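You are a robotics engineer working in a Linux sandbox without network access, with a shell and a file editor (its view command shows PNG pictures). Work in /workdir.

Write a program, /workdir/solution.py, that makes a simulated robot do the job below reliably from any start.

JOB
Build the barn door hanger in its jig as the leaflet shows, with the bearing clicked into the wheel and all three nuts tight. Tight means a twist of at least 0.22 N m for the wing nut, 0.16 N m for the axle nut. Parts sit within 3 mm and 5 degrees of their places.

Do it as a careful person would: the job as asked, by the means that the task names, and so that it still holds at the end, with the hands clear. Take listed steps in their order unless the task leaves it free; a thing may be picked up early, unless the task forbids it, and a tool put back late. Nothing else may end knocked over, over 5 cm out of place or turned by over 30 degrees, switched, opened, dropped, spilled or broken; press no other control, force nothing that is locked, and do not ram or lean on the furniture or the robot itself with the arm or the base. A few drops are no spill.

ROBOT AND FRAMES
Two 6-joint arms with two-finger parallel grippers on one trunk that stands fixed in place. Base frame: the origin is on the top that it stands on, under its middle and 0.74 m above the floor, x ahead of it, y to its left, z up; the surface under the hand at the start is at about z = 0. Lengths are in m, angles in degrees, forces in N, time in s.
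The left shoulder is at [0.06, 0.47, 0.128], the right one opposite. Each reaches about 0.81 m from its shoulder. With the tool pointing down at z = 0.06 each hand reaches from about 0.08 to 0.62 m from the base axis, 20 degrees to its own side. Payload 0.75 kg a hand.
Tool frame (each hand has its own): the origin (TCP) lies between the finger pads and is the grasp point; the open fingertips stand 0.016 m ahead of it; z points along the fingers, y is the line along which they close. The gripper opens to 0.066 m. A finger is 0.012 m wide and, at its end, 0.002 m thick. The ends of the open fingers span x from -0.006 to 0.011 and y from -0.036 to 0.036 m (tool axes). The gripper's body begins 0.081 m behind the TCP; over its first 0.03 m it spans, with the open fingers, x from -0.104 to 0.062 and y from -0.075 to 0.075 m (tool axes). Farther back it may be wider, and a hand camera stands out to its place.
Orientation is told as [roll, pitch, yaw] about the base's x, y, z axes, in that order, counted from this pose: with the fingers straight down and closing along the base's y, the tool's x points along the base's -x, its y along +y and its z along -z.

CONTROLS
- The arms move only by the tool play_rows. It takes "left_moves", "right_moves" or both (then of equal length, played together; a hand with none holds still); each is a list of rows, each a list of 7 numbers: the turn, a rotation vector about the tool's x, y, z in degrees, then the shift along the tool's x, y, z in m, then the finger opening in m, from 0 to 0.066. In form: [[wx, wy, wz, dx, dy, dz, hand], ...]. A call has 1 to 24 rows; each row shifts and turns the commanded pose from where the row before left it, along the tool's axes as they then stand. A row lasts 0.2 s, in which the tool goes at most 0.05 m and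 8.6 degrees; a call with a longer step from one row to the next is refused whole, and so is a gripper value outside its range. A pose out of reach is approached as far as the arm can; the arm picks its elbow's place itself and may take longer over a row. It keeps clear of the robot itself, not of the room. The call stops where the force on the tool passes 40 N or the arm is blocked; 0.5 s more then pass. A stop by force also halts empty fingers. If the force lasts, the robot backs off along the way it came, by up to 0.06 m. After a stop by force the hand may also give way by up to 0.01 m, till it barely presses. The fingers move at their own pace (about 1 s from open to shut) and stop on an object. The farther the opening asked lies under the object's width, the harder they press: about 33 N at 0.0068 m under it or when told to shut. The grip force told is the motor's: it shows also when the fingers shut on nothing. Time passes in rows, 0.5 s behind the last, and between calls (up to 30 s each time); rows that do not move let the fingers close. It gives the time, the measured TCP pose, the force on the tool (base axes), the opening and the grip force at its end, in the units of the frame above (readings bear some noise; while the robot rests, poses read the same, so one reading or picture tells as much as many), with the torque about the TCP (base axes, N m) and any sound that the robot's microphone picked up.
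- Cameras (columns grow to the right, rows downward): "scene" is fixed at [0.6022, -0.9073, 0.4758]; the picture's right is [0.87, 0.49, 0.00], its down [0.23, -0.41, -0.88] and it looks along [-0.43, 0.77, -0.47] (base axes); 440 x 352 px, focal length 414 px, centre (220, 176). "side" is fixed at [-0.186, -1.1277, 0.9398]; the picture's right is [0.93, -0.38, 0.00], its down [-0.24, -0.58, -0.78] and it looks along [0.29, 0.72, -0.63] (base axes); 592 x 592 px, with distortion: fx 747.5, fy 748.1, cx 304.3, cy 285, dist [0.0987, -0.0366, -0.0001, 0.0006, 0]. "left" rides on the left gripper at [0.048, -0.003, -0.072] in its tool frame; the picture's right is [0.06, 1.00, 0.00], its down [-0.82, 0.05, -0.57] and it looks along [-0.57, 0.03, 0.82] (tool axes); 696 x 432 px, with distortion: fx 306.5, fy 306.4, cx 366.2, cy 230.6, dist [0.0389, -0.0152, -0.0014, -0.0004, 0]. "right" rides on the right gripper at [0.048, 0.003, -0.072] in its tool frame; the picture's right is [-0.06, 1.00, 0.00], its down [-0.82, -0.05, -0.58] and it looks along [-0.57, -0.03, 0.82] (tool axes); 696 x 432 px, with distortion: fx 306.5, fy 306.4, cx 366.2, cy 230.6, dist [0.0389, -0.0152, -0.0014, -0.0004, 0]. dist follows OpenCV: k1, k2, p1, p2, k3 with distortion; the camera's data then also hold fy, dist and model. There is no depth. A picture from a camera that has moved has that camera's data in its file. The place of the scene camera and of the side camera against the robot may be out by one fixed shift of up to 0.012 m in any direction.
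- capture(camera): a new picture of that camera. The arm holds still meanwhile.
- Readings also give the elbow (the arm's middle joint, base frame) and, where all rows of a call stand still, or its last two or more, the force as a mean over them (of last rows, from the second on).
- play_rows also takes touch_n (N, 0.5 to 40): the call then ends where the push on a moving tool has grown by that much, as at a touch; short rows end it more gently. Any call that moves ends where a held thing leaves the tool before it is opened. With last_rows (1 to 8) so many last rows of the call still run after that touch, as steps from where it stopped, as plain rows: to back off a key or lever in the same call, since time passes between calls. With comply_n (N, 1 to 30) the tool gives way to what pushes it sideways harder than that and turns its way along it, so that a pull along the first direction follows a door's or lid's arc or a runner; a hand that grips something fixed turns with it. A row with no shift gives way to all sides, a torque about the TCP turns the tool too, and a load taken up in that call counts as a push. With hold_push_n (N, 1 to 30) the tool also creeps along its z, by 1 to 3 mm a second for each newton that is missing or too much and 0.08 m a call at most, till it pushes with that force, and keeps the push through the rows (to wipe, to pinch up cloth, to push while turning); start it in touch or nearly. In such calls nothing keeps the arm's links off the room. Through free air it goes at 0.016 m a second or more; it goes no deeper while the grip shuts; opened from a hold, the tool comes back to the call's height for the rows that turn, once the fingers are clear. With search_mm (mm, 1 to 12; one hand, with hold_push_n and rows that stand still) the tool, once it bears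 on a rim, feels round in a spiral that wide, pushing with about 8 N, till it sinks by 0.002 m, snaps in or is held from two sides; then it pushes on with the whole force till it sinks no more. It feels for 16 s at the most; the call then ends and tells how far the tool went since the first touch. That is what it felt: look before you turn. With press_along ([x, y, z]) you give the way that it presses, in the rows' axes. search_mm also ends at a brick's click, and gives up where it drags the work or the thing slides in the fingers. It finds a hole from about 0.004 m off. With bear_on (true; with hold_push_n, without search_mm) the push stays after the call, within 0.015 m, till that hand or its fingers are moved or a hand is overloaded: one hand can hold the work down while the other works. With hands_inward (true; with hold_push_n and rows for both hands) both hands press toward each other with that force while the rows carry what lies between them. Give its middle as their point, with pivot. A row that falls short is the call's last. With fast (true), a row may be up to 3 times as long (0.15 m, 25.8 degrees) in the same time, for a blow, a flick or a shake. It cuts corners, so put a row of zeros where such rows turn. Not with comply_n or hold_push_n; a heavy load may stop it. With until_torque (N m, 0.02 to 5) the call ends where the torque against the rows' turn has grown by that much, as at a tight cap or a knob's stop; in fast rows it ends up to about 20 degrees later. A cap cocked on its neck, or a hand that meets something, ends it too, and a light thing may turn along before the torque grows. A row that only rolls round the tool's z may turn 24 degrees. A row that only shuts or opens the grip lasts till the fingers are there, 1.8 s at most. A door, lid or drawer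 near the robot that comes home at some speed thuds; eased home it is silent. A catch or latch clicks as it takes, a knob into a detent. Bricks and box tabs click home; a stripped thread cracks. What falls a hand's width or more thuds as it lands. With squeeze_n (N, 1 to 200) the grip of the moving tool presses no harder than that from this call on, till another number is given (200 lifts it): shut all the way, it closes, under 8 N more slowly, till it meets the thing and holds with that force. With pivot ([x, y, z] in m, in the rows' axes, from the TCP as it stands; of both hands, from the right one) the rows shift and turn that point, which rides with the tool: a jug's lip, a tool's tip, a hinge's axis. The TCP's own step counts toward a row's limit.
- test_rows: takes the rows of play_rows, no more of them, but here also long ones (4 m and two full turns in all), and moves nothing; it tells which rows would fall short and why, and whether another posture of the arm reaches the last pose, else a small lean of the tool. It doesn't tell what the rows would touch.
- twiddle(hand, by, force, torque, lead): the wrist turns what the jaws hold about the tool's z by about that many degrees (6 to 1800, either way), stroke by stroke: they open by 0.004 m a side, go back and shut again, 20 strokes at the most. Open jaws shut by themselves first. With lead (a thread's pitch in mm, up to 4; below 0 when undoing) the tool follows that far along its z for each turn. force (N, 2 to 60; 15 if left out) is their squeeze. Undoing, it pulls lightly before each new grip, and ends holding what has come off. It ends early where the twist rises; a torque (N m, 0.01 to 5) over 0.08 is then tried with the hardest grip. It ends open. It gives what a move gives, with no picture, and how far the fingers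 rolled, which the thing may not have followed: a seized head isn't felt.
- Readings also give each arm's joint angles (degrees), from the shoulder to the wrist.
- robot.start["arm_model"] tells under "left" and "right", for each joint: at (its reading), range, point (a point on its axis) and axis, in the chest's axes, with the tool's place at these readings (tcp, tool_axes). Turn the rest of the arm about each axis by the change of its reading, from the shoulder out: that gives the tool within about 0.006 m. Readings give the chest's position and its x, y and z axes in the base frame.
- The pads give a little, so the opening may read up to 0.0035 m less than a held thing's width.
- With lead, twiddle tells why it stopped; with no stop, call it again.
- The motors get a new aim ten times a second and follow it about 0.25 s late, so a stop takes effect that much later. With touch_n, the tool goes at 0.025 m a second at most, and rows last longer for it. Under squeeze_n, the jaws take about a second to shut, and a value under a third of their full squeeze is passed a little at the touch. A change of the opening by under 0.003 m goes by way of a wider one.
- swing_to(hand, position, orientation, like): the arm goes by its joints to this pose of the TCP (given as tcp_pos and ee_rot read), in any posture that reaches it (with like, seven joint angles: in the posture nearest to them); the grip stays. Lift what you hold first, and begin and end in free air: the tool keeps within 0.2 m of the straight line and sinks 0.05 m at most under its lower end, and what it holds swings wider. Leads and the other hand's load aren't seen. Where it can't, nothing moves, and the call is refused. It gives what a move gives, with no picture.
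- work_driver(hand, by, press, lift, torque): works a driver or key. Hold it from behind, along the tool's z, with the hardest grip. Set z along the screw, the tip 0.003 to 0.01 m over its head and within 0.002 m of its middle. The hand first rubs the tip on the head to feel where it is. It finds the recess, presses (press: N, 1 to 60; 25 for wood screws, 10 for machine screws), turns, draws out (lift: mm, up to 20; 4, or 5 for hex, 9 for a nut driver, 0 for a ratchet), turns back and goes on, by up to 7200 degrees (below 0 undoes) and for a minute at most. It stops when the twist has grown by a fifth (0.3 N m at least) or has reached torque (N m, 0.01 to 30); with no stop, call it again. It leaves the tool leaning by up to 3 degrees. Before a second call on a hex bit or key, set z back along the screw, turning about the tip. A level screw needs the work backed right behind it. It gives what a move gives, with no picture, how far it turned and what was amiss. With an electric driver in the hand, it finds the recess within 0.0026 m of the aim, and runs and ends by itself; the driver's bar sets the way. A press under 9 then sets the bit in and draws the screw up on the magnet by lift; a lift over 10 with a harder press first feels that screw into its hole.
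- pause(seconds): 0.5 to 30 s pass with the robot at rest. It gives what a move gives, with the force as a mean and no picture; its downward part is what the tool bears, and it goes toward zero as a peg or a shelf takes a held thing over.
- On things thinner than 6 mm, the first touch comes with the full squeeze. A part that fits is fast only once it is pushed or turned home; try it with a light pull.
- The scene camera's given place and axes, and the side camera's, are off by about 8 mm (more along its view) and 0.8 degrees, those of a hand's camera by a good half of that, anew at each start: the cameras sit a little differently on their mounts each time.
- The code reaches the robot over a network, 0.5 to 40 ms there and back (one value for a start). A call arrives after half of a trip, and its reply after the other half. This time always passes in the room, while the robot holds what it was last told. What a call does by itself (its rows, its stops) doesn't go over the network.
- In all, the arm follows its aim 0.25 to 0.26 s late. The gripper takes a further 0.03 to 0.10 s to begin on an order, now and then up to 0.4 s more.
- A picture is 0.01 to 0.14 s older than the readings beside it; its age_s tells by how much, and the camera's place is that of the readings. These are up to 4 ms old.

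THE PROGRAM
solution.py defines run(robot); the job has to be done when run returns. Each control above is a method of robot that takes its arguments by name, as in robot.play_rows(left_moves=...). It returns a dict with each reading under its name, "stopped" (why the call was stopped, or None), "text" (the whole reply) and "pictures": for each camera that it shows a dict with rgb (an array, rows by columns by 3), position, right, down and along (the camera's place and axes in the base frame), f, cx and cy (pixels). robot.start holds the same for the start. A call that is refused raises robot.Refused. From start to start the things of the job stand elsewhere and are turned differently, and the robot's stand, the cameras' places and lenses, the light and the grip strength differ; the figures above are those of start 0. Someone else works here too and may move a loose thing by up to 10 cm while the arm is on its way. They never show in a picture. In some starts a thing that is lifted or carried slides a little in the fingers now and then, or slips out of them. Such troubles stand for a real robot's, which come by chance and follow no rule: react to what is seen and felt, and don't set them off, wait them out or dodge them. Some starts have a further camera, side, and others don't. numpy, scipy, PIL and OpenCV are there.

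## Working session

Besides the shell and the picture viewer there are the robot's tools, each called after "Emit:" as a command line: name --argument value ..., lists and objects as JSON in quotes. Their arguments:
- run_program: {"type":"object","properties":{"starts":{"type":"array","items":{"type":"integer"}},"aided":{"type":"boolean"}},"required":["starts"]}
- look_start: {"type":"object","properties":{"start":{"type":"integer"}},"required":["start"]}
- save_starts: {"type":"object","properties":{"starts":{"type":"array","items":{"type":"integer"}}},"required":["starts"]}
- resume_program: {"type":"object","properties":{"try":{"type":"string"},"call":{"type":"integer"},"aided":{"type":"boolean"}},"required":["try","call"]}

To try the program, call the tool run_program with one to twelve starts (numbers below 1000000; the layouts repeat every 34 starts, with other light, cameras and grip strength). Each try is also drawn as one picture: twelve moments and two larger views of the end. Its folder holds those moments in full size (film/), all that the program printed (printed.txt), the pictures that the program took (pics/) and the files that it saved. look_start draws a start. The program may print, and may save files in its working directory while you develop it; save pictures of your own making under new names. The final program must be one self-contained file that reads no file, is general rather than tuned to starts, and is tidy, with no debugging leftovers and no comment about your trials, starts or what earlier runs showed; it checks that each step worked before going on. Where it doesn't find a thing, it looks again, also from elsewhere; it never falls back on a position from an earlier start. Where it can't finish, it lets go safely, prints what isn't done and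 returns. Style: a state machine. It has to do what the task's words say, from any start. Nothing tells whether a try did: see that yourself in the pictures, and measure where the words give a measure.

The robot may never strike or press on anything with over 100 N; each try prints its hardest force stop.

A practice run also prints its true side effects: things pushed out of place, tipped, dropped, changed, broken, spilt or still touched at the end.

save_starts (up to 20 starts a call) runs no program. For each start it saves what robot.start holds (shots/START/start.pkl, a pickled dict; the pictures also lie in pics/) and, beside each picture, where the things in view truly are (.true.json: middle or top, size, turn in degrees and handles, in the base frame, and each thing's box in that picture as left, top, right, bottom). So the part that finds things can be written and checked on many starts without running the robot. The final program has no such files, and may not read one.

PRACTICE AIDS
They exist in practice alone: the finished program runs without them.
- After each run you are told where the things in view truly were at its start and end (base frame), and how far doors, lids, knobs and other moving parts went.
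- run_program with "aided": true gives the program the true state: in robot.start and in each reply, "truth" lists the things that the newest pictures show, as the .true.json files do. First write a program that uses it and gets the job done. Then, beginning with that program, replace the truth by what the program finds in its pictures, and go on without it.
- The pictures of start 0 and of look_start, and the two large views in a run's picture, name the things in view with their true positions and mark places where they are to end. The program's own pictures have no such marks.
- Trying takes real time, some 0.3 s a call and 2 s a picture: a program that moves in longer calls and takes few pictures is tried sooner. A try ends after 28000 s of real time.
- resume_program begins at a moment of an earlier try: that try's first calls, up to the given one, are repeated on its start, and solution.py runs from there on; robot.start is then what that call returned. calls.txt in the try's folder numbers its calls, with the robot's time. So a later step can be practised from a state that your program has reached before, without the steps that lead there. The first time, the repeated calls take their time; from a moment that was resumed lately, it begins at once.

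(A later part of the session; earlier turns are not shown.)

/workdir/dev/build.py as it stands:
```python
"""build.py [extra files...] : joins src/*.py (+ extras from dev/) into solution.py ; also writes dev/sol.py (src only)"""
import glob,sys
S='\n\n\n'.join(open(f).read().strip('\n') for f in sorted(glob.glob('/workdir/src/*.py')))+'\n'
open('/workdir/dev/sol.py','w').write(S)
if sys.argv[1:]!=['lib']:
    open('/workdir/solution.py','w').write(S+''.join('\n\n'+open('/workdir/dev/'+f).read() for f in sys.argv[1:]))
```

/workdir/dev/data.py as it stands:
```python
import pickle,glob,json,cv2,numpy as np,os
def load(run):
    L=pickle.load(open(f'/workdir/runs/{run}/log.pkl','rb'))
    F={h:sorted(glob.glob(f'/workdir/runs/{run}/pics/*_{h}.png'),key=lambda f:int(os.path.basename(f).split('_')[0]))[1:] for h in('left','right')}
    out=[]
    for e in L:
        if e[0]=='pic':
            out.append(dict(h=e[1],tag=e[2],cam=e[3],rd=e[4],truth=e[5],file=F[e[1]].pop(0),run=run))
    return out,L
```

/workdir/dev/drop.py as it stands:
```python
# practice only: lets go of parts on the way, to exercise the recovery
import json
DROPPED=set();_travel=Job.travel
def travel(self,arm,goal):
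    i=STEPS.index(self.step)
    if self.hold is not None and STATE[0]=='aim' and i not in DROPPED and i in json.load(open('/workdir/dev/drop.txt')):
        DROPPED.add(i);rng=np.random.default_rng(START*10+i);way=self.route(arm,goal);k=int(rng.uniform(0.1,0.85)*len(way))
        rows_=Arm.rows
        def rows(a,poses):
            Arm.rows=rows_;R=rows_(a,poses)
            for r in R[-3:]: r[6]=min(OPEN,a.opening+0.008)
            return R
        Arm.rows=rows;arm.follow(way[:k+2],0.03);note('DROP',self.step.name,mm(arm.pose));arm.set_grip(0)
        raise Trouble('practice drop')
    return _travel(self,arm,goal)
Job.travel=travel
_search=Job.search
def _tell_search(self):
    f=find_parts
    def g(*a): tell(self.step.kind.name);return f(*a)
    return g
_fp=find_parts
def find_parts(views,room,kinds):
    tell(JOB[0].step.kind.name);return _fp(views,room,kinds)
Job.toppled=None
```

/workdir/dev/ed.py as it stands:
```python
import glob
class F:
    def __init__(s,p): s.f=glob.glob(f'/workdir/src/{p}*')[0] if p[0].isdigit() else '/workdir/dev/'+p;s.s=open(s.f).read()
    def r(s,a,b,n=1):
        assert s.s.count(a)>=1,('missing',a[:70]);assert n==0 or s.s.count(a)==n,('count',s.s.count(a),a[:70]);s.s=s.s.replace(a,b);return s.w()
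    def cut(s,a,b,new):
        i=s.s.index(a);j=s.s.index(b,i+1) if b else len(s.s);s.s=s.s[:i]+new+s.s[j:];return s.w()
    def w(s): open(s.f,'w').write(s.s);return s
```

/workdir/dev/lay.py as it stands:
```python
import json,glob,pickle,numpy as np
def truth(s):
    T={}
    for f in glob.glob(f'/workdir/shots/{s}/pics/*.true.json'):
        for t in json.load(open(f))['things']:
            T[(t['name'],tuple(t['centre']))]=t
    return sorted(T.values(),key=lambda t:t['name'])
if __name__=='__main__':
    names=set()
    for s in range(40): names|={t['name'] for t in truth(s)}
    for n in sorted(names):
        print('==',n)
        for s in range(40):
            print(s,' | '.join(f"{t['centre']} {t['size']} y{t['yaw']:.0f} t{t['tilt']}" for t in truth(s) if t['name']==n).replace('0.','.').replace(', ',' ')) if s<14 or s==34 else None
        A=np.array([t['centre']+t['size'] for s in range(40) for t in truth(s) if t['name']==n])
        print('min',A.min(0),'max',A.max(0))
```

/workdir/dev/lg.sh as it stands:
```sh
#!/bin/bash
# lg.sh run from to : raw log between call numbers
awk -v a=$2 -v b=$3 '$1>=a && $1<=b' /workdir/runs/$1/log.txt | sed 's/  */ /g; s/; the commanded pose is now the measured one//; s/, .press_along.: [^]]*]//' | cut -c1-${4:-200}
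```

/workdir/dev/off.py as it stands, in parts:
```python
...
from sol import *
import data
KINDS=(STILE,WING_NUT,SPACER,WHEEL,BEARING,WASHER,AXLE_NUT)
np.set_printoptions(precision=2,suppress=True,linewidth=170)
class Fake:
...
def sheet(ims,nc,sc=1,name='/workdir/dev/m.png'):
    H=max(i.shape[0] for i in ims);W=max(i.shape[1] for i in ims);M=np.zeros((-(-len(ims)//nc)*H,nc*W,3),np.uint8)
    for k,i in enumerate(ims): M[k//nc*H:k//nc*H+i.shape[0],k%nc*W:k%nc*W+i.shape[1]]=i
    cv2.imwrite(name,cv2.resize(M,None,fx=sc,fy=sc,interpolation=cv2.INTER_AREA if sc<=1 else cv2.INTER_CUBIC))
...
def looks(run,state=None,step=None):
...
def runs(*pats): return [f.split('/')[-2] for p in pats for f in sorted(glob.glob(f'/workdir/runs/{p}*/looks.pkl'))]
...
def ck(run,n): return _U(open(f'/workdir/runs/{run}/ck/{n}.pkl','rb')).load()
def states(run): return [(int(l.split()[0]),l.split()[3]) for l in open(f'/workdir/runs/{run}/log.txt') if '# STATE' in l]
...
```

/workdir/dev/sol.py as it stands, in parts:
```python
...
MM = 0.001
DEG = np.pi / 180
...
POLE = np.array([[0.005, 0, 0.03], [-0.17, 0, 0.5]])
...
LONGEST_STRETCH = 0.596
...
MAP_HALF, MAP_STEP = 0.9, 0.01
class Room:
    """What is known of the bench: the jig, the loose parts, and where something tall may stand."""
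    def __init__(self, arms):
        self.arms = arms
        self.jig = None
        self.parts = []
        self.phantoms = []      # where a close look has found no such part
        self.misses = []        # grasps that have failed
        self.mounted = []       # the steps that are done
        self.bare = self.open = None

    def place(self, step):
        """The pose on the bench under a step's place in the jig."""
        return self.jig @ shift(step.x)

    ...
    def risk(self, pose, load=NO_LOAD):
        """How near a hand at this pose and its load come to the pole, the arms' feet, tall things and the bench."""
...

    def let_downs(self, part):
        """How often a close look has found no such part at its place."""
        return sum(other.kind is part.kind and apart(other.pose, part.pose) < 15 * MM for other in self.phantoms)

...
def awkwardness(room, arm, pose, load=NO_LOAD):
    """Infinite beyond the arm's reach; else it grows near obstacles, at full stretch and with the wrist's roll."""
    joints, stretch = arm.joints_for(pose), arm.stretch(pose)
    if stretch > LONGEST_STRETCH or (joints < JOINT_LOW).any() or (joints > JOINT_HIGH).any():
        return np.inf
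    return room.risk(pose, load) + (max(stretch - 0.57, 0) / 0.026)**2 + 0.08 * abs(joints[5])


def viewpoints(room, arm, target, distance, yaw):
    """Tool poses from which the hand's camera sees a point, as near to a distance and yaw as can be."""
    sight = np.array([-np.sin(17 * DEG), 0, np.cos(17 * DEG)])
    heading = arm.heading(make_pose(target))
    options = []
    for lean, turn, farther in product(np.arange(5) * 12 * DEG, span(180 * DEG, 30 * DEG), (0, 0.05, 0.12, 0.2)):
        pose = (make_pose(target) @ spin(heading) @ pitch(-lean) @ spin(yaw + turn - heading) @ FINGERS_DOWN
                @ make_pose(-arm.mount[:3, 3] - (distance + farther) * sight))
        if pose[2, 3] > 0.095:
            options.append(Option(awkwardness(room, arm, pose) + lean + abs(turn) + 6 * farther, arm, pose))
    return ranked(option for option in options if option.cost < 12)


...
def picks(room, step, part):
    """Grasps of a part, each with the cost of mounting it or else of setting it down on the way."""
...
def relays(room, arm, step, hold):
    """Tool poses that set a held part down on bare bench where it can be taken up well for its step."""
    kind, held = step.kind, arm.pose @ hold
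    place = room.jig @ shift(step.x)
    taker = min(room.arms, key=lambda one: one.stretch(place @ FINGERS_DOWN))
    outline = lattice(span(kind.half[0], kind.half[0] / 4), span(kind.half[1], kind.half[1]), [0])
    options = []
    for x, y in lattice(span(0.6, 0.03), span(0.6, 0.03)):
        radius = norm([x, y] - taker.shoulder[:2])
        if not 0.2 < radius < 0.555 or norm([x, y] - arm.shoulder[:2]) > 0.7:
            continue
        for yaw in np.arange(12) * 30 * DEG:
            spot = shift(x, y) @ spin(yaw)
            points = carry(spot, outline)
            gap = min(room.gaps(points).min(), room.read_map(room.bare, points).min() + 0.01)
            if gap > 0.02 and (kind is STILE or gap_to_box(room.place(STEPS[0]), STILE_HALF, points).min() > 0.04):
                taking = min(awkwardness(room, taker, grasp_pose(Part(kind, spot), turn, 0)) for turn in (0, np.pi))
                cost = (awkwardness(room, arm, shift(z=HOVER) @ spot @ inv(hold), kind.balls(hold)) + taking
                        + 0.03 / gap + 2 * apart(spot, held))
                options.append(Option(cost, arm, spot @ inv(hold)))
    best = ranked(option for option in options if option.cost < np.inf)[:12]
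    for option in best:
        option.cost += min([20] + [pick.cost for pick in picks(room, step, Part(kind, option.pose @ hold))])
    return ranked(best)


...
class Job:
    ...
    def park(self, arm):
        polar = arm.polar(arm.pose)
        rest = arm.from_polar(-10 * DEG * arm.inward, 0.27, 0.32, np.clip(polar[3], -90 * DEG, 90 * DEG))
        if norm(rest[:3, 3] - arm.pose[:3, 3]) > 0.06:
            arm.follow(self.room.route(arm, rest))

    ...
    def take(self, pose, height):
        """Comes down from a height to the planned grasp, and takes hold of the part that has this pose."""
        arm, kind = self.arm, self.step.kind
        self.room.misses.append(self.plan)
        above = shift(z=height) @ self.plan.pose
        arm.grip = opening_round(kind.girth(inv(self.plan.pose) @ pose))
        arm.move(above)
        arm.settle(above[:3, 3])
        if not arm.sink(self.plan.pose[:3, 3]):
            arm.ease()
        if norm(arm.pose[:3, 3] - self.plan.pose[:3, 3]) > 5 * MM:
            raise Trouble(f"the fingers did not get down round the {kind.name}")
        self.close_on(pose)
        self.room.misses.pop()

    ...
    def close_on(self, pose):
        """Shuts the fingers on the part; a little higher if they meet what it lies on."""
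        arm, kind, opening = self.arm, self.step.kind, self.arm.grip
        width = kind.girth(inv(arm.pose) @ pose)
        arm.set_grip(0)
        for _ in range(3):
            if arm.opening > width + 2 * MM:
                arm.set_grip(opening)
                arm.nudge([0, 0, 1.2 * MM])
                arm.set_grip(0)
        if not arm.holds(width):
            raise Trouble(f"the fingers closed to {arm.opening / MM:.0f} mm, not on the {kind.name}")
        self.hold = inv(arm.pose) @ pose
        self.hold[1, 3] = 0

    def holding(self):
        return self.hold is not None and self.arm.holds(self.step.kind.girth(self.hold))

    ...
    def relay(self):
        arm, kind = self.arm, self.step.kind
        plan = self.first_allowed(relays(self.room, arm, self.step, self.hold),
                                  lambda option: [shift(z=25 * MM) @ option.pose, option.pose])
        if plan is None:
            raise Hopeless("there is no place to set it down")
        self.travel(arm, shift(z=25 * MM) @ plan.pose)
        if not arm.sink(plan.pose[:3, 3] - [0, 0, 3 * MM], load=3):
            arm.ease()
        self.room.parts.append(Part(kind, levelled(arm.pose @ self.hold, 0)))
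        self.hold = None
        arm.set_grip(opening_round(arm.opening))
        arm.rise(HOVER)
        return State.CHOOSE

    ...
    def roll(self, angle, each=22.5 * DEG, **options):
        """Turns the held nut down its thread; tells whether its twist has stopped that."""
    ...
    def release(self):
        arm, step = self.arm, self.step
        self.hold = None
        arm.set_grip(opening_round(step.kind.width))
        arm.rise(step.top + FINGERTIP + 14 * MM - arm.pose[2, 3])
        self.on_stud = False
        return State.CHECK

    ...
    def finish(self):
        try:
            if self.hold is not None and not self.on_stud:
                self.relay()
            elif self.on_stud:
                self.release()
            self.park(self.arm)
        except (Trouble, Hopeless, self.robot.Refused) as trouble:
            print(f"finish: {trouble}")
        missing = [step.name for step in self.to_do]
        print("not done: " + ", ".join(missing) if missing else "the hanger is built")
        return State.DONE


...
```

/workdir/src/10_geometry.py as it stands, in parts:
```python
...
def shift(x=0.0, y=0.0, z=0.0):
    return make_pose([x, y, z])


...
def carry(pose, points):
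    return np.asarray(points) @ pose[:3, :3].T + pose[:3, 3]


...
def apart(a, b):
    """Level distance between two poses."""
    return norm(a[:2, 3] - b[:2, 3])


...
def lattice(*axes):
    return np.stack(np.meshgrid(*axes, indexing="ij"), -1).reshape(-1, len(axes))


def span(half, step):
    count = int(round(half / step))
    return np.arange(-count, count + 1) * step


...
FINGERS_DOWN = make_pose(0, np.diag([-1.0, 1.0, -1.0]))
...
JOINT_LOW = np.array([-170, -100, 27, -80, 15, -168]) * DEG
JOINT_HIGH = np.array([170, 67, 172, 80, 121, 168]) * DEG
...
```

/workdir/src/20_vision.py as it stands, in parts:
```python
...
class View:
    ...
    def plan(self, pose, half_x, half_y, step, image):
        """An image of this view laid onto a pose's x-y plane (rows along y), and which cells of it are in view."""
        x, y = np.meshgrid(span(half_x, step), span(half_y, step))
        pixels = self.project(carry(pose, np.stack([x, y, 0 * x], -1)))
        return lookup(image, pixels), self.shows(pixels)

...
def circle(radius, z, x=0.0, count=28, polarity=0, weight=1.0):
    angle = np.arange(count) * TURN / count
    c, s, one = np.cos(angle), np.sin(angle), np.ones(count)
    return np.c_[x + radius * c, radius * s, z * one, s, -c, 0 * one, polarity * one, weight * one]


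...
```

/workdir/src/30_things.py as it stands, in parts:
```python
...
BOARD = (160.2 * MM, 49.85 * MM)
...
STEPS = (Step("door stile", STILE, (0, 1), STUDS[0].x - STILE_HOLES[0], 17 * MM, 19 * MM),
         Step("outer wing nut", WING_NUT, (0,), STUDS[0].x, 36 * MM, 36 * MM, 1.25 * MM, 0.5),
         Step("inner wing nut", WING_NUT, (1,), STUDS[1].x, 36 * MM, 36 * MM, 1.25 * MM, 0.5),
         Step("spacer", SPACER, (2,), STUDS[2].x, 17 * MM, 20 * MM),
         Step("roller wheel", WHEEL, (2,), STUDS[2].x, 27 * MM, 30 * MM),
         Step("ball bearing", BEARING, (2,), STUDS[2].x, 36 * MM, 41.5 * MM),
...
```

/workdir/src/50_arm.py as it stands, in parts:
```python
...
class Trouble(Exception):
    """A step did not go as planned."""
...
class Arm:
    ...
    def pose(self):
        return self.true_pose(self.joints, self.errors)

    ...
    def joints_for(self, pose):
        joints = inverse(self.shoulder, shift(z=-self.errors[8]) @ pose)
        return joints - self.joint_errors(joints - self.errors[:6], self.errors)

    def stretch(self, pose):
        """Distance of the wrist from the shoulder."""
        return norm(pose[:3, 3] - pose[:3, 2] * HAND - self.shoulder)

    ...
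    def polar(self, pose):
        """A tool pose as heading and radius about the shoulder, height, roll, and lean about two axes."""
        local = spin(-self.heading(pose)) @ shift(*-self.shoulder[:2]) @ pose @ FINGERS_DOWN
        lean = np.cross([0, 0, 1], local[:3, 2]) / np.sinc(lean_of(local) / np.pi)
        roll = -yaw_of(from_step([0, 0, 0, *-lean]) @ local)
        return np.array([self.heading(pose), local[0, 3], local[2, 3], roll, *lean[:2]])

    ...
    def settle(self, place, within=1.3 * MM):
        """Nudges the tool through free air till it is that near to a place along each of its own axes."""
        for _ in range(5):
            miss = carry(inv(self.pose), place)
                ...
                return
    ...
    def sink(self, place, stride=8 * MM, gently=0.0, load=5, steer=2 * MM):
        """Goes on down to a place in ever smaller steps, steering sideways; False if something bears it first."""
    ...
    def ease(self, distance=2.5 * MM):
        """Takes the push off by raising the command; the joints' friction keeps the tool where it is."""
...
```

View /workdir/runs/042_start252/film.png

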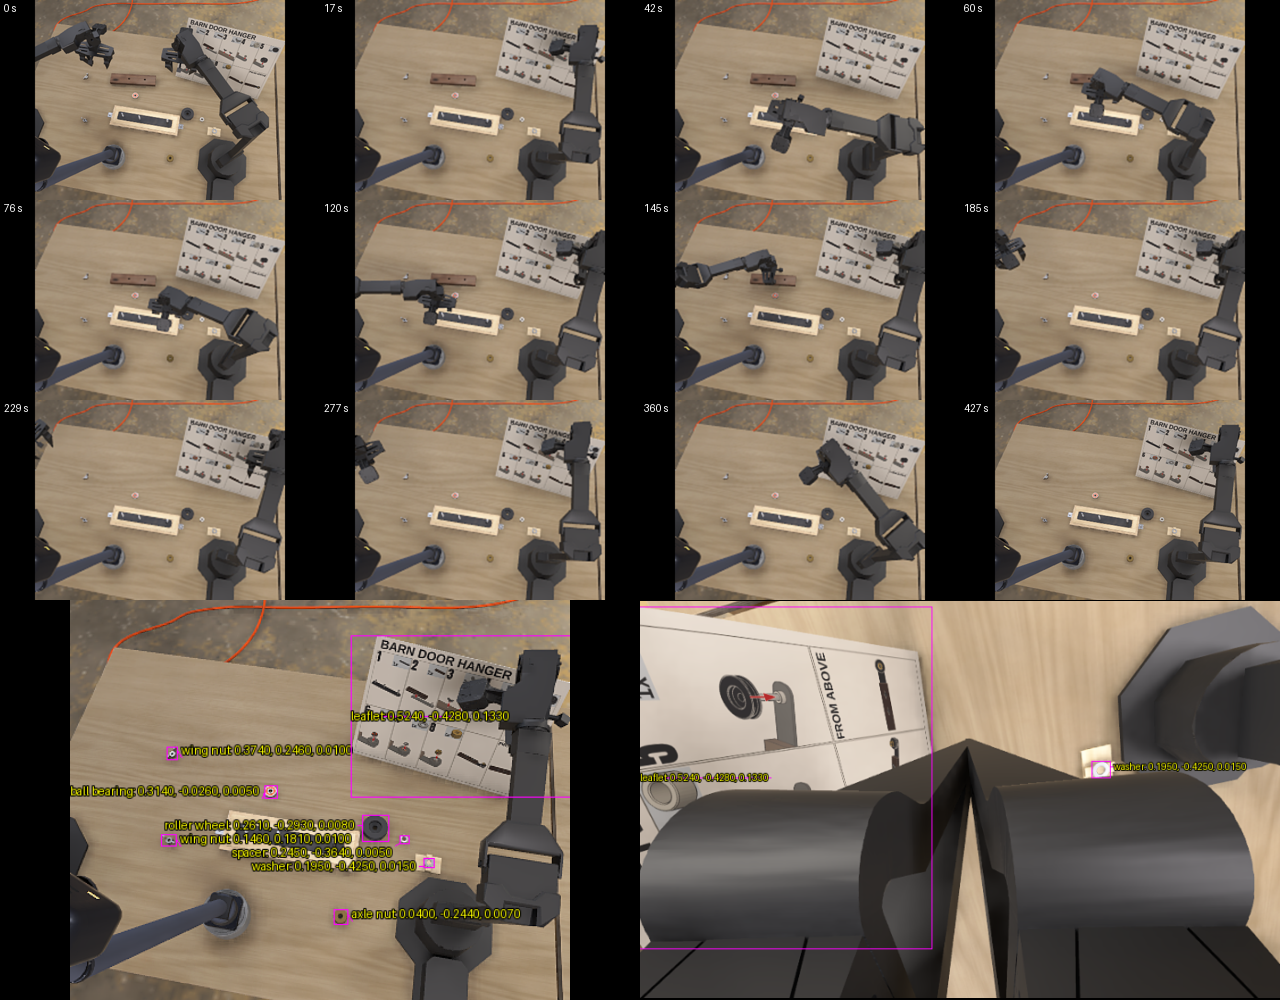

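```bash
cd /workdir/dev && cat > t26.py <<'E'
from off import *
def mapim(job):
    r=job.room;im=np.dstack([(r.bare>0)*150+40]*3).astype(np.uint8);im[r.open<0]=(60,60,160)
    im=cv2.resize(im,None,fx=3,fy=3,interpolation=cv2.INTER_NEAREST)
    P=lambda p:tuple(int(v) for v in (np.array(p[:2])+MAP_HALF)/MAP_STEP*3)
    for p in r.parts: cv2.circle(im,P(p.pose[:3,3]),4,(0,255,0),-1)
    for a in job.arms: cv2.circle(im,P(a.shoulder),27,(255,0,0),1)
    cv2.circle(im,P([0,0]),4,(255,0,0),-1);return im,P
if __name__=='__main__':
    job,T,_=ck('042_start252',113);im,P=mapim(job);cv2.circle(im,P([-.188,.033]),5,(0,255,255),-1)
    L={l['n']:v for l,v in looks('042_start252')}
    sheet([im,L[135].rgb[...,::-1]],2)
    a=job.arm;pl=job.room.jig@shift(STEPS[0].x,0,STEPS[0].top)@inv(job.hold);print(a.joints_for(pl)/DEG)
    job,T,_=ck('042_start252',93)
    for o in picks(job.room,STEPS[0],job.part)[:6]: print(o.cost,o.arm.side,o.arm.polar(o.pose)/[DEG,MM,MM,DEG,DEG,DEG])
E
python3 t26.py; cd ..; dev/lg.sh 042_start251 264 275 150;  dev/lg.sh 042_start250 236 278 150
```

```text
[ -75.38   31.66   74.09    2.31   72.77 -168.22]
1.1006772125268416 left [ -53.55  576.23   20.   -149.99    0.      0.  ]
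1.4625696945694175 left [-53.7  578.98  20.8   29.86  -4.98  -8.67]
1.4997810466642592 right [ 54.12 584.68  20.8  -42.32   6.73  -7.39]
1.8129619313675347 right [ 53.72 580.32  19.76 137.28   6.78  -7.35]
1.831679588545696 left [ -53.41  573.86   19.76 -149.85   -5.02   -8.65]
2.8751898562573346 left [-53.56 576.53  21.09  30.   -10.   -17.32]
264 # fit refine_held sup 0.66 n 105 [-0.01 0.1 -0.05 -0. 0. -0.14]
264 # hold [ 1.35 0.01 17.21] under 38.6 yaw -90.3
264 # STATE AIM inner wing nut cpu 28
264 # hold [ 1.35 0.01 17.21] under 38.6 yaw -90.3
264 # STATE RELAY inner wing nut cpu 28
265 allows<first_allowed<relay test_rows every row is in reach
266 333s r travel<relay 13 | 446.8 -95.7 38.6 | 1.1 -9.3 121.9 |F -1 -0 3 |T -0.10 |g 37.7 27 
267 334s r nudge<sink<relay 1 | 449.3 -99.0 30.3 | 1.3 -9.2 121.9 |F 1 2 4 |T -0.10 |g 37.7 26 
268 334s r nudge<sink<relay 1 | 450.2 -98.9 22.3 | 1.2 -9.2 121.7 |F 1 0 3 |T -0.02 |g 37.7 26 
269 335s r nudge<sink<relay 1 | 450.1 -99.0 16.1 | 1.2 -9.2 121.5 |F 2 1 3 |T 0.04 |g 37.7 26 
270 336s r nudge<sink<relay 1 | 450.2 -99.0 16.0 | 1.2 -9.2 121.5 |F 5 2 10 |T 0.10 |g 37.7 26 
271 337s r ease<relay 1 | 450.2 -98.9 16.0 | 1.1 -9.3 121.5 |F 4 1 6 |T 0.11 |g 37.7 26 
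272 338s r set_grip<relay 2 | 448.3 -99.7 16.1 | 1.7 -9.3 121.5 |F 0 -1 8 |T -0.07 |g 49.6 0 
273 339s r move<rise<relay 2 | 448.9 -97.4 53.2 | 1.5 -8.8 121.6 |F 0 -0 -4 |T 0.11 |g 50.7 0 
273 # STATE CHOOSE inner wing nut cpu 32
274 allows<first_allowed<choose test_rows every row is in reach
274 # plan right cost 0.17 [ 43.8 545.53 19. 14.2 0. 0. ] stroke 0
274 # STATE APPROACH inner wing nut cpu 32
275 342s r travel<approach 14 | 452.1 -99.2 56.5 | -1.7 1.1 31.8 |F -10 -12 -1 |T 0.06 |g 66.0 0 
236 306s l look<look<approach 1 | 298.1 164.8 62.1 | 1.0 -3.4 -106.1 |F 5 -8 -1 |T 0.08 |g 65.4 0 
237 # fit refine sup 0.70 n 121 [-0.63 -0.03 -1.69 0.02 -0.01 0.46]
238 allows<approach test_rows every row is in reach
238 # STATE GRASP inner wing nut cpu 24
239 307s l move<take<grasp 1 | 302.3 165.5 50.9 | 1.7 -4.3 -105.7 |F -0 -1 3 |T 0.05 |g 28.5 0 
240 307s l nudge<settle<take 1 | 301.5 165.9 49.3 | 0.7 -3.7 -105.5 |F -5 8 -0 |T -0.03 |g 28.5 0 
241 308s l nudge<settle<take 1 | 301.3 163.8 51.3 | 0.7 -3.6 -105.6 |F -6 7 -1 |T -0.04 |g 28.5 0 
242 309s l nudge<settle<take 1 | 300.4 162.9 51.3 | 0.7 -3.7 -105.6 |F 2 -2 0 |T -0.06 |g 28.5 0 
243 310s l nudge<settle<take 1 | 300.4 162.9 51.3 | 0.7 -3.7 -105.6 |F 3 -2 1 |T 0.06 |g 28.5 0 
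244 310s l nudge<settle<take 1 | 300.4 163.0 51.2 | 0.8 -3.7 -105.6 |F 5 -6 0 |T 0.07 |g 28.5 0 
245 311s l nudge<sink<take 1 | 300.1 163.5 41.9 | 1.3 -4.0 -105.6 |F 1 -1 4 |T 0.06 |g 28.5 0 
246 312s l nudge<sink<take 1 | 299.4 164.6 31.1 | 1.4 -4.0 -105.7 |F 1 -2 4 |T 0.09 |g 28.5 0 
247 313s l nudge<sink<take 1 | 298.5 165.6 23.9 | 1.4 -4.0 -105.7 |F 0 -3 4 |T 0.07 |g 28.5 0 
248 313s l nudge<sink<take 1 | 298.0 166.7 18.8 | 0.8 -3.6 -105.7 |F -7 7 0 |T 0.09 |g 28.5 0 
248 # EXC Trouble('the fingers did not get down round the wing nut')
248 # STATE RECOVER inner wing nut cpu 24
249 314s l recover 1 | 298.2 166.6 18.8 | 0.8 -3.6 -105.7 |F -6 7 1 |T 0.09 |g 28.5 0 
250 315s l set_grip<recover 2 | 298.4 166.4 18.9 | 0.8 -3.6 -105.7 |F -7 6 1 |T 0.10 |g 28.5 0 
251 316s l move<rise<recover 2 | 297.7 166.4 56.8 | 0.3 -3.8 -106.0 |F -2 0 -6 |T 0.09 |g 28.5 0 
251 # STATE CHOOSE inner wing nut cpu 24
252 allows<first_allowed<choose test_rows every row is in reach
252 # plan left cost 4.05 [-51.1 379.26 19. -33.55 0. 0. ] stroke 0
252 # STATE APPROACH inner wing nut cpu 24
253 319s l travel<approach 14 | 302.1 166.0 62.8 | -3.4 -1.5 -15.8 |F 2 -2 -4 |T -0.09 |g 65.4 0 
254 320s l look<look<approach 1 | 302.2 165.9 63.0 | -3.5 -1.5 -15.8 |F 2 -1 -4 |T -0.05 |g 65.4 0 
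255 # fit refine sup 0.67 n 121 [ 0.03 -0.75 -1.79 0.03 0. -0.1 ]
256 allows<approach test_rows every row is in reach
256 # STATE GRASP inner wing nut cpu 25
257 322s l move<take<grasp 1 | 300.0 164.7 50.1 | -3.8 -0.9 -15.5 |F 1 -3 4 |T 0.02 |g 51.7 0 
258 322s l nudge<sink<take 1 | 300.2 164.7 42.6 | -3.8 -0.9 -15.6 |F 1 -2 3 |T 0.06 |g 51.7 0 
259 323s l nudge<sink<take 1 | 300.6 164.4 34.9 | -3.8 -1.0 -15.6 |F 2 -2 4 |T 0.06 |g 51.7 0 
260 324s l nudge<sink<take 1 | 300.3 164.7 28.4 | -3.8 -0.9 -15.8 |F -0 -2 4 |T 0.07 |g 51.7 0 
261 324s l nudge<sink<take 1 | 301.3 164.8 24.6 | -3.8 -0.9 -15.7 |F 0 -3 3 |T 0.06 |g 51.7 0 
262 325s l nudge<sink<take 1 | 300.7 165.9 21.6 | -3.8 -0.9 -15.7 |F 1 -1 5 |T 0.04 |g 51.7 0 
263 327s l set_grip<close_on<take 2 | 300.7 166.0 21.5 | -3.9 -0.9 -15.8 |F 2 -5 7 |T 0.05 |g 38.0 20 
264 328s l move<grasp 2 | 299.6 167.5 56.6 | -3.9 -0.5 -16.1 |F -0 -0 -6 |T 0.01 |g 38.0 20 
265 328s l look<look<measure_hold 1 | 299.7 167.7 57.8 | -3.9 -0.4 -16.1 |F -0 1 -7 |T -0.01 |g 38.0 20 
266 # fit refine_held sup 0.67 n 109 [ 0. -0.03 -0.03 0. 0. 0.22]
266 # hold [ 0.75 0. 17.35] under 36.4 yaw 89.7
266 # STATE AIM inner wing nut cpu 25
266 # hold [ 0.75 0. 17.35] under 36.4 yaw 89.7
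266 # STATE RELAY inner wing nut cpu 25
267 allows<first_allowed<relay test_rows every row is in reach
268 334s l travel<relay 12 | 300.3 -38.9 44.1 | -3.9 -0.1 -29.7 |F -4 10 0 |T -0.01 |g 38.0 20 
269 334s l nudge<sink<relay 1 | 301.2 -40.5 36.6 | -3.5 0.4 -29.7 |F -10 18 -1 |T 0.10 |g 38.0 19 
270 335s l nudge<sink<relay 1 | 303.5 -41.8 28.1 | -3.9 -0.1 -29.7 |F 1 -5 3 |T 0.08 |g 38.0 20 
271 336s l nudge<sink<relay 1 | 303.1 -40.8 23.8 | -3.9 -0.1 -29.6 |F 3 -4 3 |T -0.06 |g 38.0 20 
272 336s l nudge<sink<relay 1 | 303.4 -41.5 22.9 | -4.0 -0.3 -29.6 |F 2 -6 8 |T -0.04 |g 38.0 20 
273 337s l ease<relay 1 | 303.5 -41.5 22.9 | -4.0 -0.3 -29.6 |F 4 -7 5 |T -0.07 |g 38.0 19 
274 338s l set_grip<relay 2 | 303.1 -40.3 20.3 | -3.9 -0.2 -29.6 |F 7 -12 4 |T -0.07 |g 50.9 0 
275 339s l move<rise<relay 2 | 302.7 -39.3 57.3 | -3.6 0.2 -29.7 |F 0 0 -6 |T -0.07 |g 50.9 0 
275 # STATE CHOOSE inner wing nut cpu 27
276 345s l park<use<first_allowed 24 | 370.9 469.7 293.4 | -3.7 -1.5 34.9 |F 1 0 -4 |T -0.01 |g 50.9 0 
277 346s l park<use<first_allowed 3 | 331.7 509.5 324.5 | -3.8 -1.5 43.3 |F -0 -1 -6 |T 0.00 |g 50.9 0 
278 allows<first_allowed<choose test_rows every row is in reach
278 # plan right cost 0.16 [ 61.23 502. 19. 1.24 0. 0. ] stroke 0
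278 # STATE APPROACH inner wing nut cpu 27
```

View /workdir/dev/m.png

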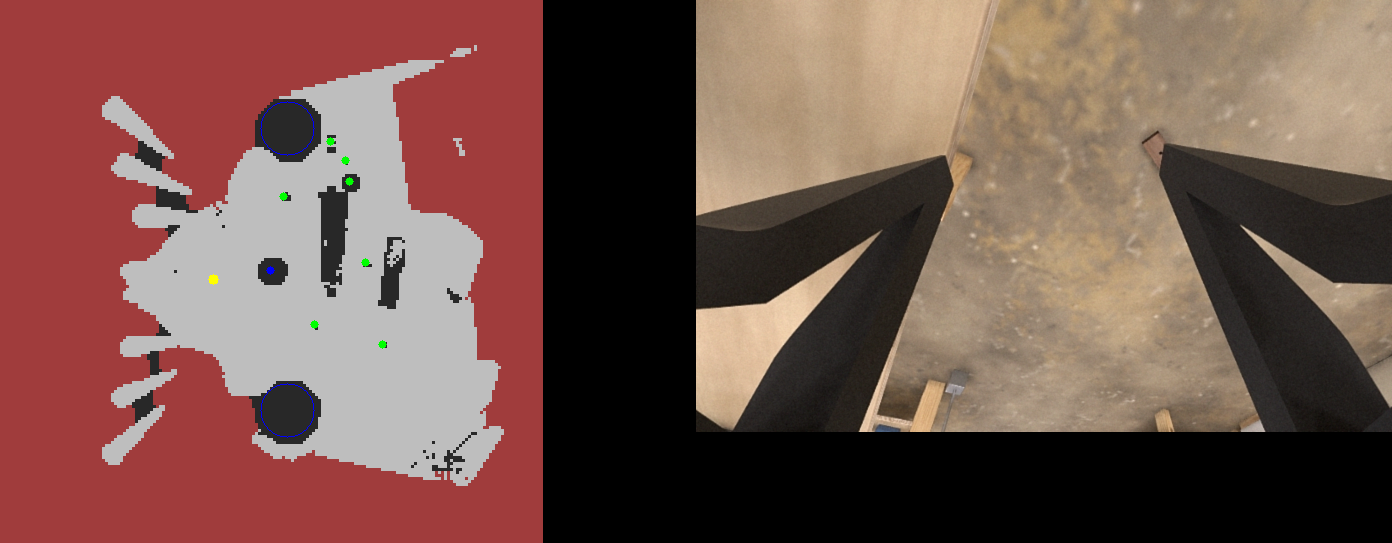

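```bash
cd /workdir && for f in runs/0{31,41,42}*/log.txt; do awk '/# STATE/{s=$4;p=$5} /# hold/{if(s=="GRASP"){gsub(/[\[\]]/," ");print p,$4,$6}}' $f; done | python3 -c "
import sys,collections,numpy as np
D=collections.defaultdict(list)
for l in sys.stdin: p,x,z=l.split();D[p].append((float(x),float(z)))
for p,v in D.items(): v=np.array(v);print(p,len(v),'x',np.percentile(v[:,0],[0,10,50,90,100]).round(1),'z',np.percentile(v[:,1],[0,10,50,90,100]).round(1))
"; dev/lg.sh 042_start248 436 452 170; dev/lg.sh 042_start248 480 488 330; cat dev/fake.py
```

```text
door 29 x [-1.7  1.6  3.4  4.7  5.5] z [17.2 17.6 18.9 20.4 20.8]
outer 25 x [-1.7 -0.2  0.5  1.3  1.8] z [16.3 16.5 17.6 18.9 19.5]
inner 29 x [-1.4  0.4  1.3  2.2  3. ] z [16.  16.6 17.6 18.8 19.9]
spacer 25 x [0.1 1.4 2.3 3.7 4.1] z [15.9 16.6 17.9 19.2 19.5]
roller 26 x [-0.6  1.1  2.3  2.8  3.2] z [15.8 16.2 17.2 18.5 19.9]
ball 25 x [1.6 1.8 3.  4.2 4.4] z [17.  17.5 19.3 21.2 21.5]
washer 25 x [1.5 1.8 3.4 4.4 7.1] z [11.2 12.5 13.7 14.5 18.2]
axle 26 x [-0.6 -0.4  0.3  1.   2.6] z [15.7 16.3 18.3 19.2 19.9]
436 535s r nudge<sink<insert 1 | 142.4 -148.4 87.2 | 1.1 0.0 74.0 |F 2 4 2 |T 0.10 |g 28.5 33 
437 536s r nudge<sink<insert 1 | 142.6 -148.5 86.3 | 1.1 -0.1 74.0 |F 2 2 2 |T 0.11 |g 28.5 33 
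438 537s r nudge<sink<insert 1 | 142.4 -148.5 85.5 | 1.1 -0.1 74.0 |F 1 3 2 |T 0.09 |g 28.5 33 
439 537s r nudge<sink<insert 1 | 142.3 -149.5 84.4 | 1.1 -0.1 73.9 |F 2 4 2 |T 0.15 |g 28.5 33 
440 538s r nudge<sink<insert 1 | 141.9 -149.0 82.8 | 1.2 -0.3 73.9 |F 2 1 3 |T 0.17 |g 28.5 33 
441 539s r nudge<sink<lower 1 | 141.7 -149.1 76.3 | 1.1 -0.5 73.9 |F 2 1 3 |T 0.12 |g 28.5 33 
442 540s r nudge<sink<lower 1 | 141.8 -148.6 69.4 | 1.1 -0.4 73.8 |F 2 1 4 |T 0.04 |g 28.5 33 
443 540s r nudge<sink<lower 1 | 141.7 -148.8 68.3 | 1.1 -0.6 73.8 |F 0 3 12 |T 0.00 |g 28.5 33 
444 541s r ease<lower<insert 1 | 141.8 -148.7 68.3 | 1.1 -0.6 73.8 |F 1 4 7 |T 0.00 |g 28.5 33 
444 # under 45.4 off [ -0.38 0.76 -19.64]
444 # STATE RELEASE ball bearing cpu 28
445 543s r set_grip<release 2 | 141.8 -148.4 68.2 | 1.2 -0.8 73.7 |F 1 2 1 |T -0.04 |g 43.5 0 
446 544s r move<rise<release 2 | 141.0 -149.8 95.9 | 1.4 -0.5 73.8 |F -0 -0 -5 |T -0.13 |g 43.5 0 
446 # STATE CHECK ball bearing cpu 28
447 545s r travel<check 3 | 135.4 -167.3 108.4 | 0.8 -0.8 74.5 |F 4 8 -0 |T 0.11 |g 66.0 0 
448 546s r look<look<check 1 | 135.4 -167.4 108.4 | 0.8 -0.8 74.5 |F 3 7 -0 |T 0.08 |g 66.0 0 
449 # fit sight_studs sup 0.81 n 175 [ 0.58 0.07 -1.21 0.02 -0.11 0.01]
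449 # fit sight_studs sup 0.58 n 64 [-0.06 -0.14 -0. 0. 0. -0. ]
449 # fit fit_on_stud sup 0.72 n 155 [-0.16 0.02 -0.19 0. 0. 0. ]
449 # height 46.3
449 # STATE REGRIP ball bearing cpu 28
450 allows<first_allowed<plan_upright test_rows every row is in reach
451 547s r travel<come_over_stud<regrip 3 | 138.3 -155.0 98.7 | 1.0 -0.7 74.4 |F -3 -8 -0 |T 0.03 |g 43.0 0 
452 548s r move<come_over_stud<regrip 1 | 145.6 -146.9 90.2 | 1.2 -0.5 74.3 |F -3 -7 -1 |T -0.16 |g 43.0 0 
480 571s r travel<approach 9 | 159.4 -358.9 66.2 | 1.4 19.5 31.2 |F 5 5 -2 |T 0.14 |g 65.5 0 
481 571s r look<look<approach 1 | 159.2 -359.1 66.1 | 1.3 19.6 31.2 |F 4 4 -1 |T 0.10 |g 65.5 0 
482 # fit refine sup 0.64 n 101 [-0.12 0.13 1.24 -0. -0.01 0. ]
482 # fit refine sup 0.42 n 104 [ 0.08 0.02 1.23 0. 0. -0. ]
483 allows<approach test_rows every row is in reach
483 # STATE GRASP washer cpu 29
484 572s r move<take<grasp 1 | 152.6 -365.6 49.7 | 1.2 19.3 30.5 |F 0 2 2 |T 0.09 |g 34.5 0 {'right hand out of reach, approached as far as the arm can': "row 1 (row 1: the arm would meet the robot's body; short by 0.009 m and 0.0 degrees)"}
485 573s r nudge<settle<take 1 | 151.5 -366.2 45.1 | 1.2 19.4 30.2 |F 2 1 4 |T 0.14 |g 34.5 0 
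486 574s r nudge<settle<take 1 | 150.9 -366.5 41.9 | 1.2 19.4 30.1 |F 2 0 4 |T 0.18 |g 34.5 0 
487 574s r nudge<sink<take 1 | 149.8 -367.1 34.0 | 1.2 19.4 29.9 |F 2 -0 4 |T 0.12 |g 34.5 0 
488 575s r nudge<sink<take 1 | 149.8 -367.3 29.5 | 1.1 19.4 29.7 |F 0 1 3 |T -0.06 |g 34.5 0 
"""kinematic fake robot: checks the planner on all layouts (no pictures)"""
from off import *
import sol
from lay import truth
def room_for(n):
    A=list(arms_for(n).values());R=Room(A);T=truth(n if n!=13 else 47)
    P=lambda t:shift(*t['centre'][:2],t['foot_top_z'][0])@spin(t['yaw']*DEG)
    S=[t for t in T if t['name']=='hanger strap'] or [t for t in truth(29) if t['name']=='hanger strap']
    R.jig=levelled(P(S[0]),0);K={k.name:k for k in KINDS}
    R.parts=[Part(K[t['name']],P(t)) for t in T if t['name'] in K]
    for p in R.parts:
        if p.kind is WASHER: p.pose=make_pose(p.pose[:3,3])@spin(yaw_of(R.jig)+np.pi/2)
    x,y=np.meshgrid(span(MAP_HALF,MAP_STEP),span(MAP_HALF,MAP_STEP));C=np.stack([x,y,0*x],-1)
    L=[t for t in T if t['name']=='leaflet']
    R.open=R.bare=np.float32(gap_to_box(P(L[0]),np.array(L[0]['size'][:2])/2,C) if L else 1+0*x)
    return R
if __name__=='__main__':
  for n in map(int,sys.argv[1:]) if sys.argv[1:] else range(34):
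    R=room_for(n);out=[];t0=time.time()
    for step in STEPS:
        C=[(o,p) for p in R.parts if p.kind is step.kind for o in picks(R,step,p)[:1]]
        if not C: out.append('NONE');continue
        o,p=min(C,key=lambda c:c[0].cost);R.parts.remove(p);hold=inv(o.pose)@p.pose;M=mounts(R,o.arm,step,hold)
        s=f"{o.arm.side[0]}{o.cost:.1f}"+(f"/{lean_of(hold)/DEG:.0f}d" if lean_of(hold)>.01 else '')
        if not M or M[0].cost>RELAY_COST:
            o.arm.joints=o.arm.joints_for(o.pose);r=relays(R,o.arm,step,hold);s+=f">R{r[0].cost:.1f}{np.round((r[0].pose@hold)[:2,3],2)}" if r else '>NORELAY'
        elif step.kind is AXLE_NUT: s+=f" s{M[0].stroke/DEG:.0f}"
        out.append(s)
    print(n,' '.join(out),'%.0fs'%(time.time()-t0),flush=True)
```

```bash
cd /workdir/dev && cat > e3.py <<'E'
from ed import F
f=F('60')
f.r('''    if stretch > LONGEST_STRETCH or (joints < JOINT_LOW).any() or (joints > JOINT_HIGH).any():
        return np.inf
    return room.risk(pose, load) + (max(stretch - 0.57, 0) / 0.026)**2 + 0.08 * abs(joints[5])''',
'''    margin = np.minimum(joints - JOINT_LOW, JOINT_HIGH - joints).min()
    if stretch > LONGEST_STRETCH or margin < 0:
        return np.inf
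    strain = (max(stretch - 0.57, 0) / 0.026)**2 + (max(7 * DEG - margin, 0) / (5 * DEG))**2
    return room.risk(pose, load) + strain + 0.08 * abs(joints[5])''')
f.r('''else it grows near obstacles, at full stretch and with the wrist's roll.''','''else it grows near obstacles, near the arm's limits and with the wrist's roll.''')
f.r('''        self.misses = []        # grasps that have failed
''','''        self.misses = []        # grasps that have failed
        self.voids = []         # where nothing has borne a part that was to be set down
''')
f.r('''    def let_downs(self, part):''','''    def footing(self):
        """The outline round all that stands on the bench. Beyond it, what looks like bench may be the floor."""
        points = [POLE[0], *(arm.shoulder for arm in self.arms), *(part.pose[:3, 3] for part in self.parts),
                  *carry(self.jig, lattice([-BOARD[0], BOARD[0]], [-BOARD[1], BOARD[1]], [0]))]
        return cv2.convexHull(np.float32(points)[:, :2].copy())

    def let_downs(self, part):''')
f.r('''    place = room.jig @ shift(step.x)
    taker = min(room.arms, key=lambda one: one.stretch(place @ FINGERS_DOWN))''','''    taker = min(room.arms, key=lambda one: one.stretch(room.place(step) @ FINGERS_DOWN))''')
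f.r('''    options = []
    for x, y in lattice(span(0.6, 0.03), span(0.6, 0.03)):
        radius = norm([x, y] - taker.shoulder[:2])
        if not 0.2 < radius < 0.555 or norm([x, y] - arm.shoulder[:2]) > 0.7:
            continue
''','''    footing, options = room.footing(), []
    for x, y in lattice(span(0.6, 0.03), span(0.6, 0.03)):
        beyond = max(-cv2.pointPolygonTest(footing, (x, y), True), 0)
        if (beyond > 0.12 or any(apart(shift(x, y), void) < 0.15 for void in room.voids)
                or not 0.2 < norm([x, y] - taker.shoulder[:2]) < 0.555 or norm([x, y] - arm.shoulder[:2]) > 0.7):
            continue
''')
f.r('''+ 0.03 / gap + 2 * apart(spot, held))''','''+ 0.03 / gap + 2 * apart(spot, held) + 40 * beyond)''')
f=F('70')
f.r('''        if not arm.sink(plan.pose[:3, 3] - [0, 0, 3 * MM], load=3):
            arm.ease()
''','''        if arm.sink(plan.pose[:3, 3] - [0, 0, 10 * MM], gently=7 * MM, load=4):
            self.room.voids.append(plan.pose)
            raise Trouble(f"nothing bears the {kind.name} there")
        arm.ease()
''')
f.r('''        if not arm.sink(self.plan.pose[:3, 3]):
            arm.ease()
        if norm''','''        if arm.sink(self.plan.pose[:3, 3]):
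            arm.settle(self.plan.pose[:3, 3], 3 * MM)
        else:
            arm.ease()
        if norm''')
f.r('''        try:
            if self.hold is not None and not self.on_stud:
                self.relay()
            elif self.on_stud:
                self.release()
            self.park(self.arm)
        except (Trouble, Hopeless, self.robot.Refused) as trouble:
            print(f"finish: {trouble}")
''','''        for _ in range(3):
            try:
                if self.on_stud:
                    self.release()
                elif self.holding():
                    self.relay()
                self.park(self.arm)
                break
            except (Trouble, Hopeless, self.robot.Refused) as trouble:
                print(f"finish: {trouble}")
''')
F('drop.py').r('Job.toppled=None','Job.toppled=None;Room.voids=[]')
F('off.py').r("import data\n","import data\nRoom.voids=[]\n")
E
python3 e3.py && python3 lint.py && cat > t27.py <<'E'
# relay spots for the stile and for others, in all recent runs
from t26 import *
from multiprocessing import Pool
def one(run):
    S=states(run);im=None;out=[]
    for n in [n for n,s in S if s=='AIM'][:5]:
        job,T,_=ck(run,n)
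        if job.hold is None: continue
        if im is None:
            im,P=mapim(job);cv2.polylines(im,[np.int32([P(p) for p in job.room.footing()[:,0]])],True,(255,255,0))
        r=relays(job.room,job.arm,job.step,job.hold)
        if not r: out.append('NONE');continue
        s=r[0].pose@job.hold;k=job.step.kind;out.append('%.1f'%r[0].cost)
        cv2.polylines(im,[np.int32([P(p) for p in carry(s,np.array([[1,1,0],[1,-1,0],[-1,-1,0],[-1,1,0]])*[*k.half,0])])],True,(0,255,255),2)
    cv2.putText(im,run+' '+' '.join(out),(135,75),0,.5,(255,255,255),1)
    return im[60:480,130:500]
if __name__=='__main__':
    R=runs('042','031')
    with Pool(4) as p: sheet(p.map(one,R),6,0.66)
E
time python3 t27.py
```

```text
unused global run
undefined set()
1307 121 """Infinite beyond the arm's reach; else it grows near obstacles, near the arm's limits and with the wrist's roll."""
real	2m38.698s
user	5m11.458s
sys	0m0.134s
```

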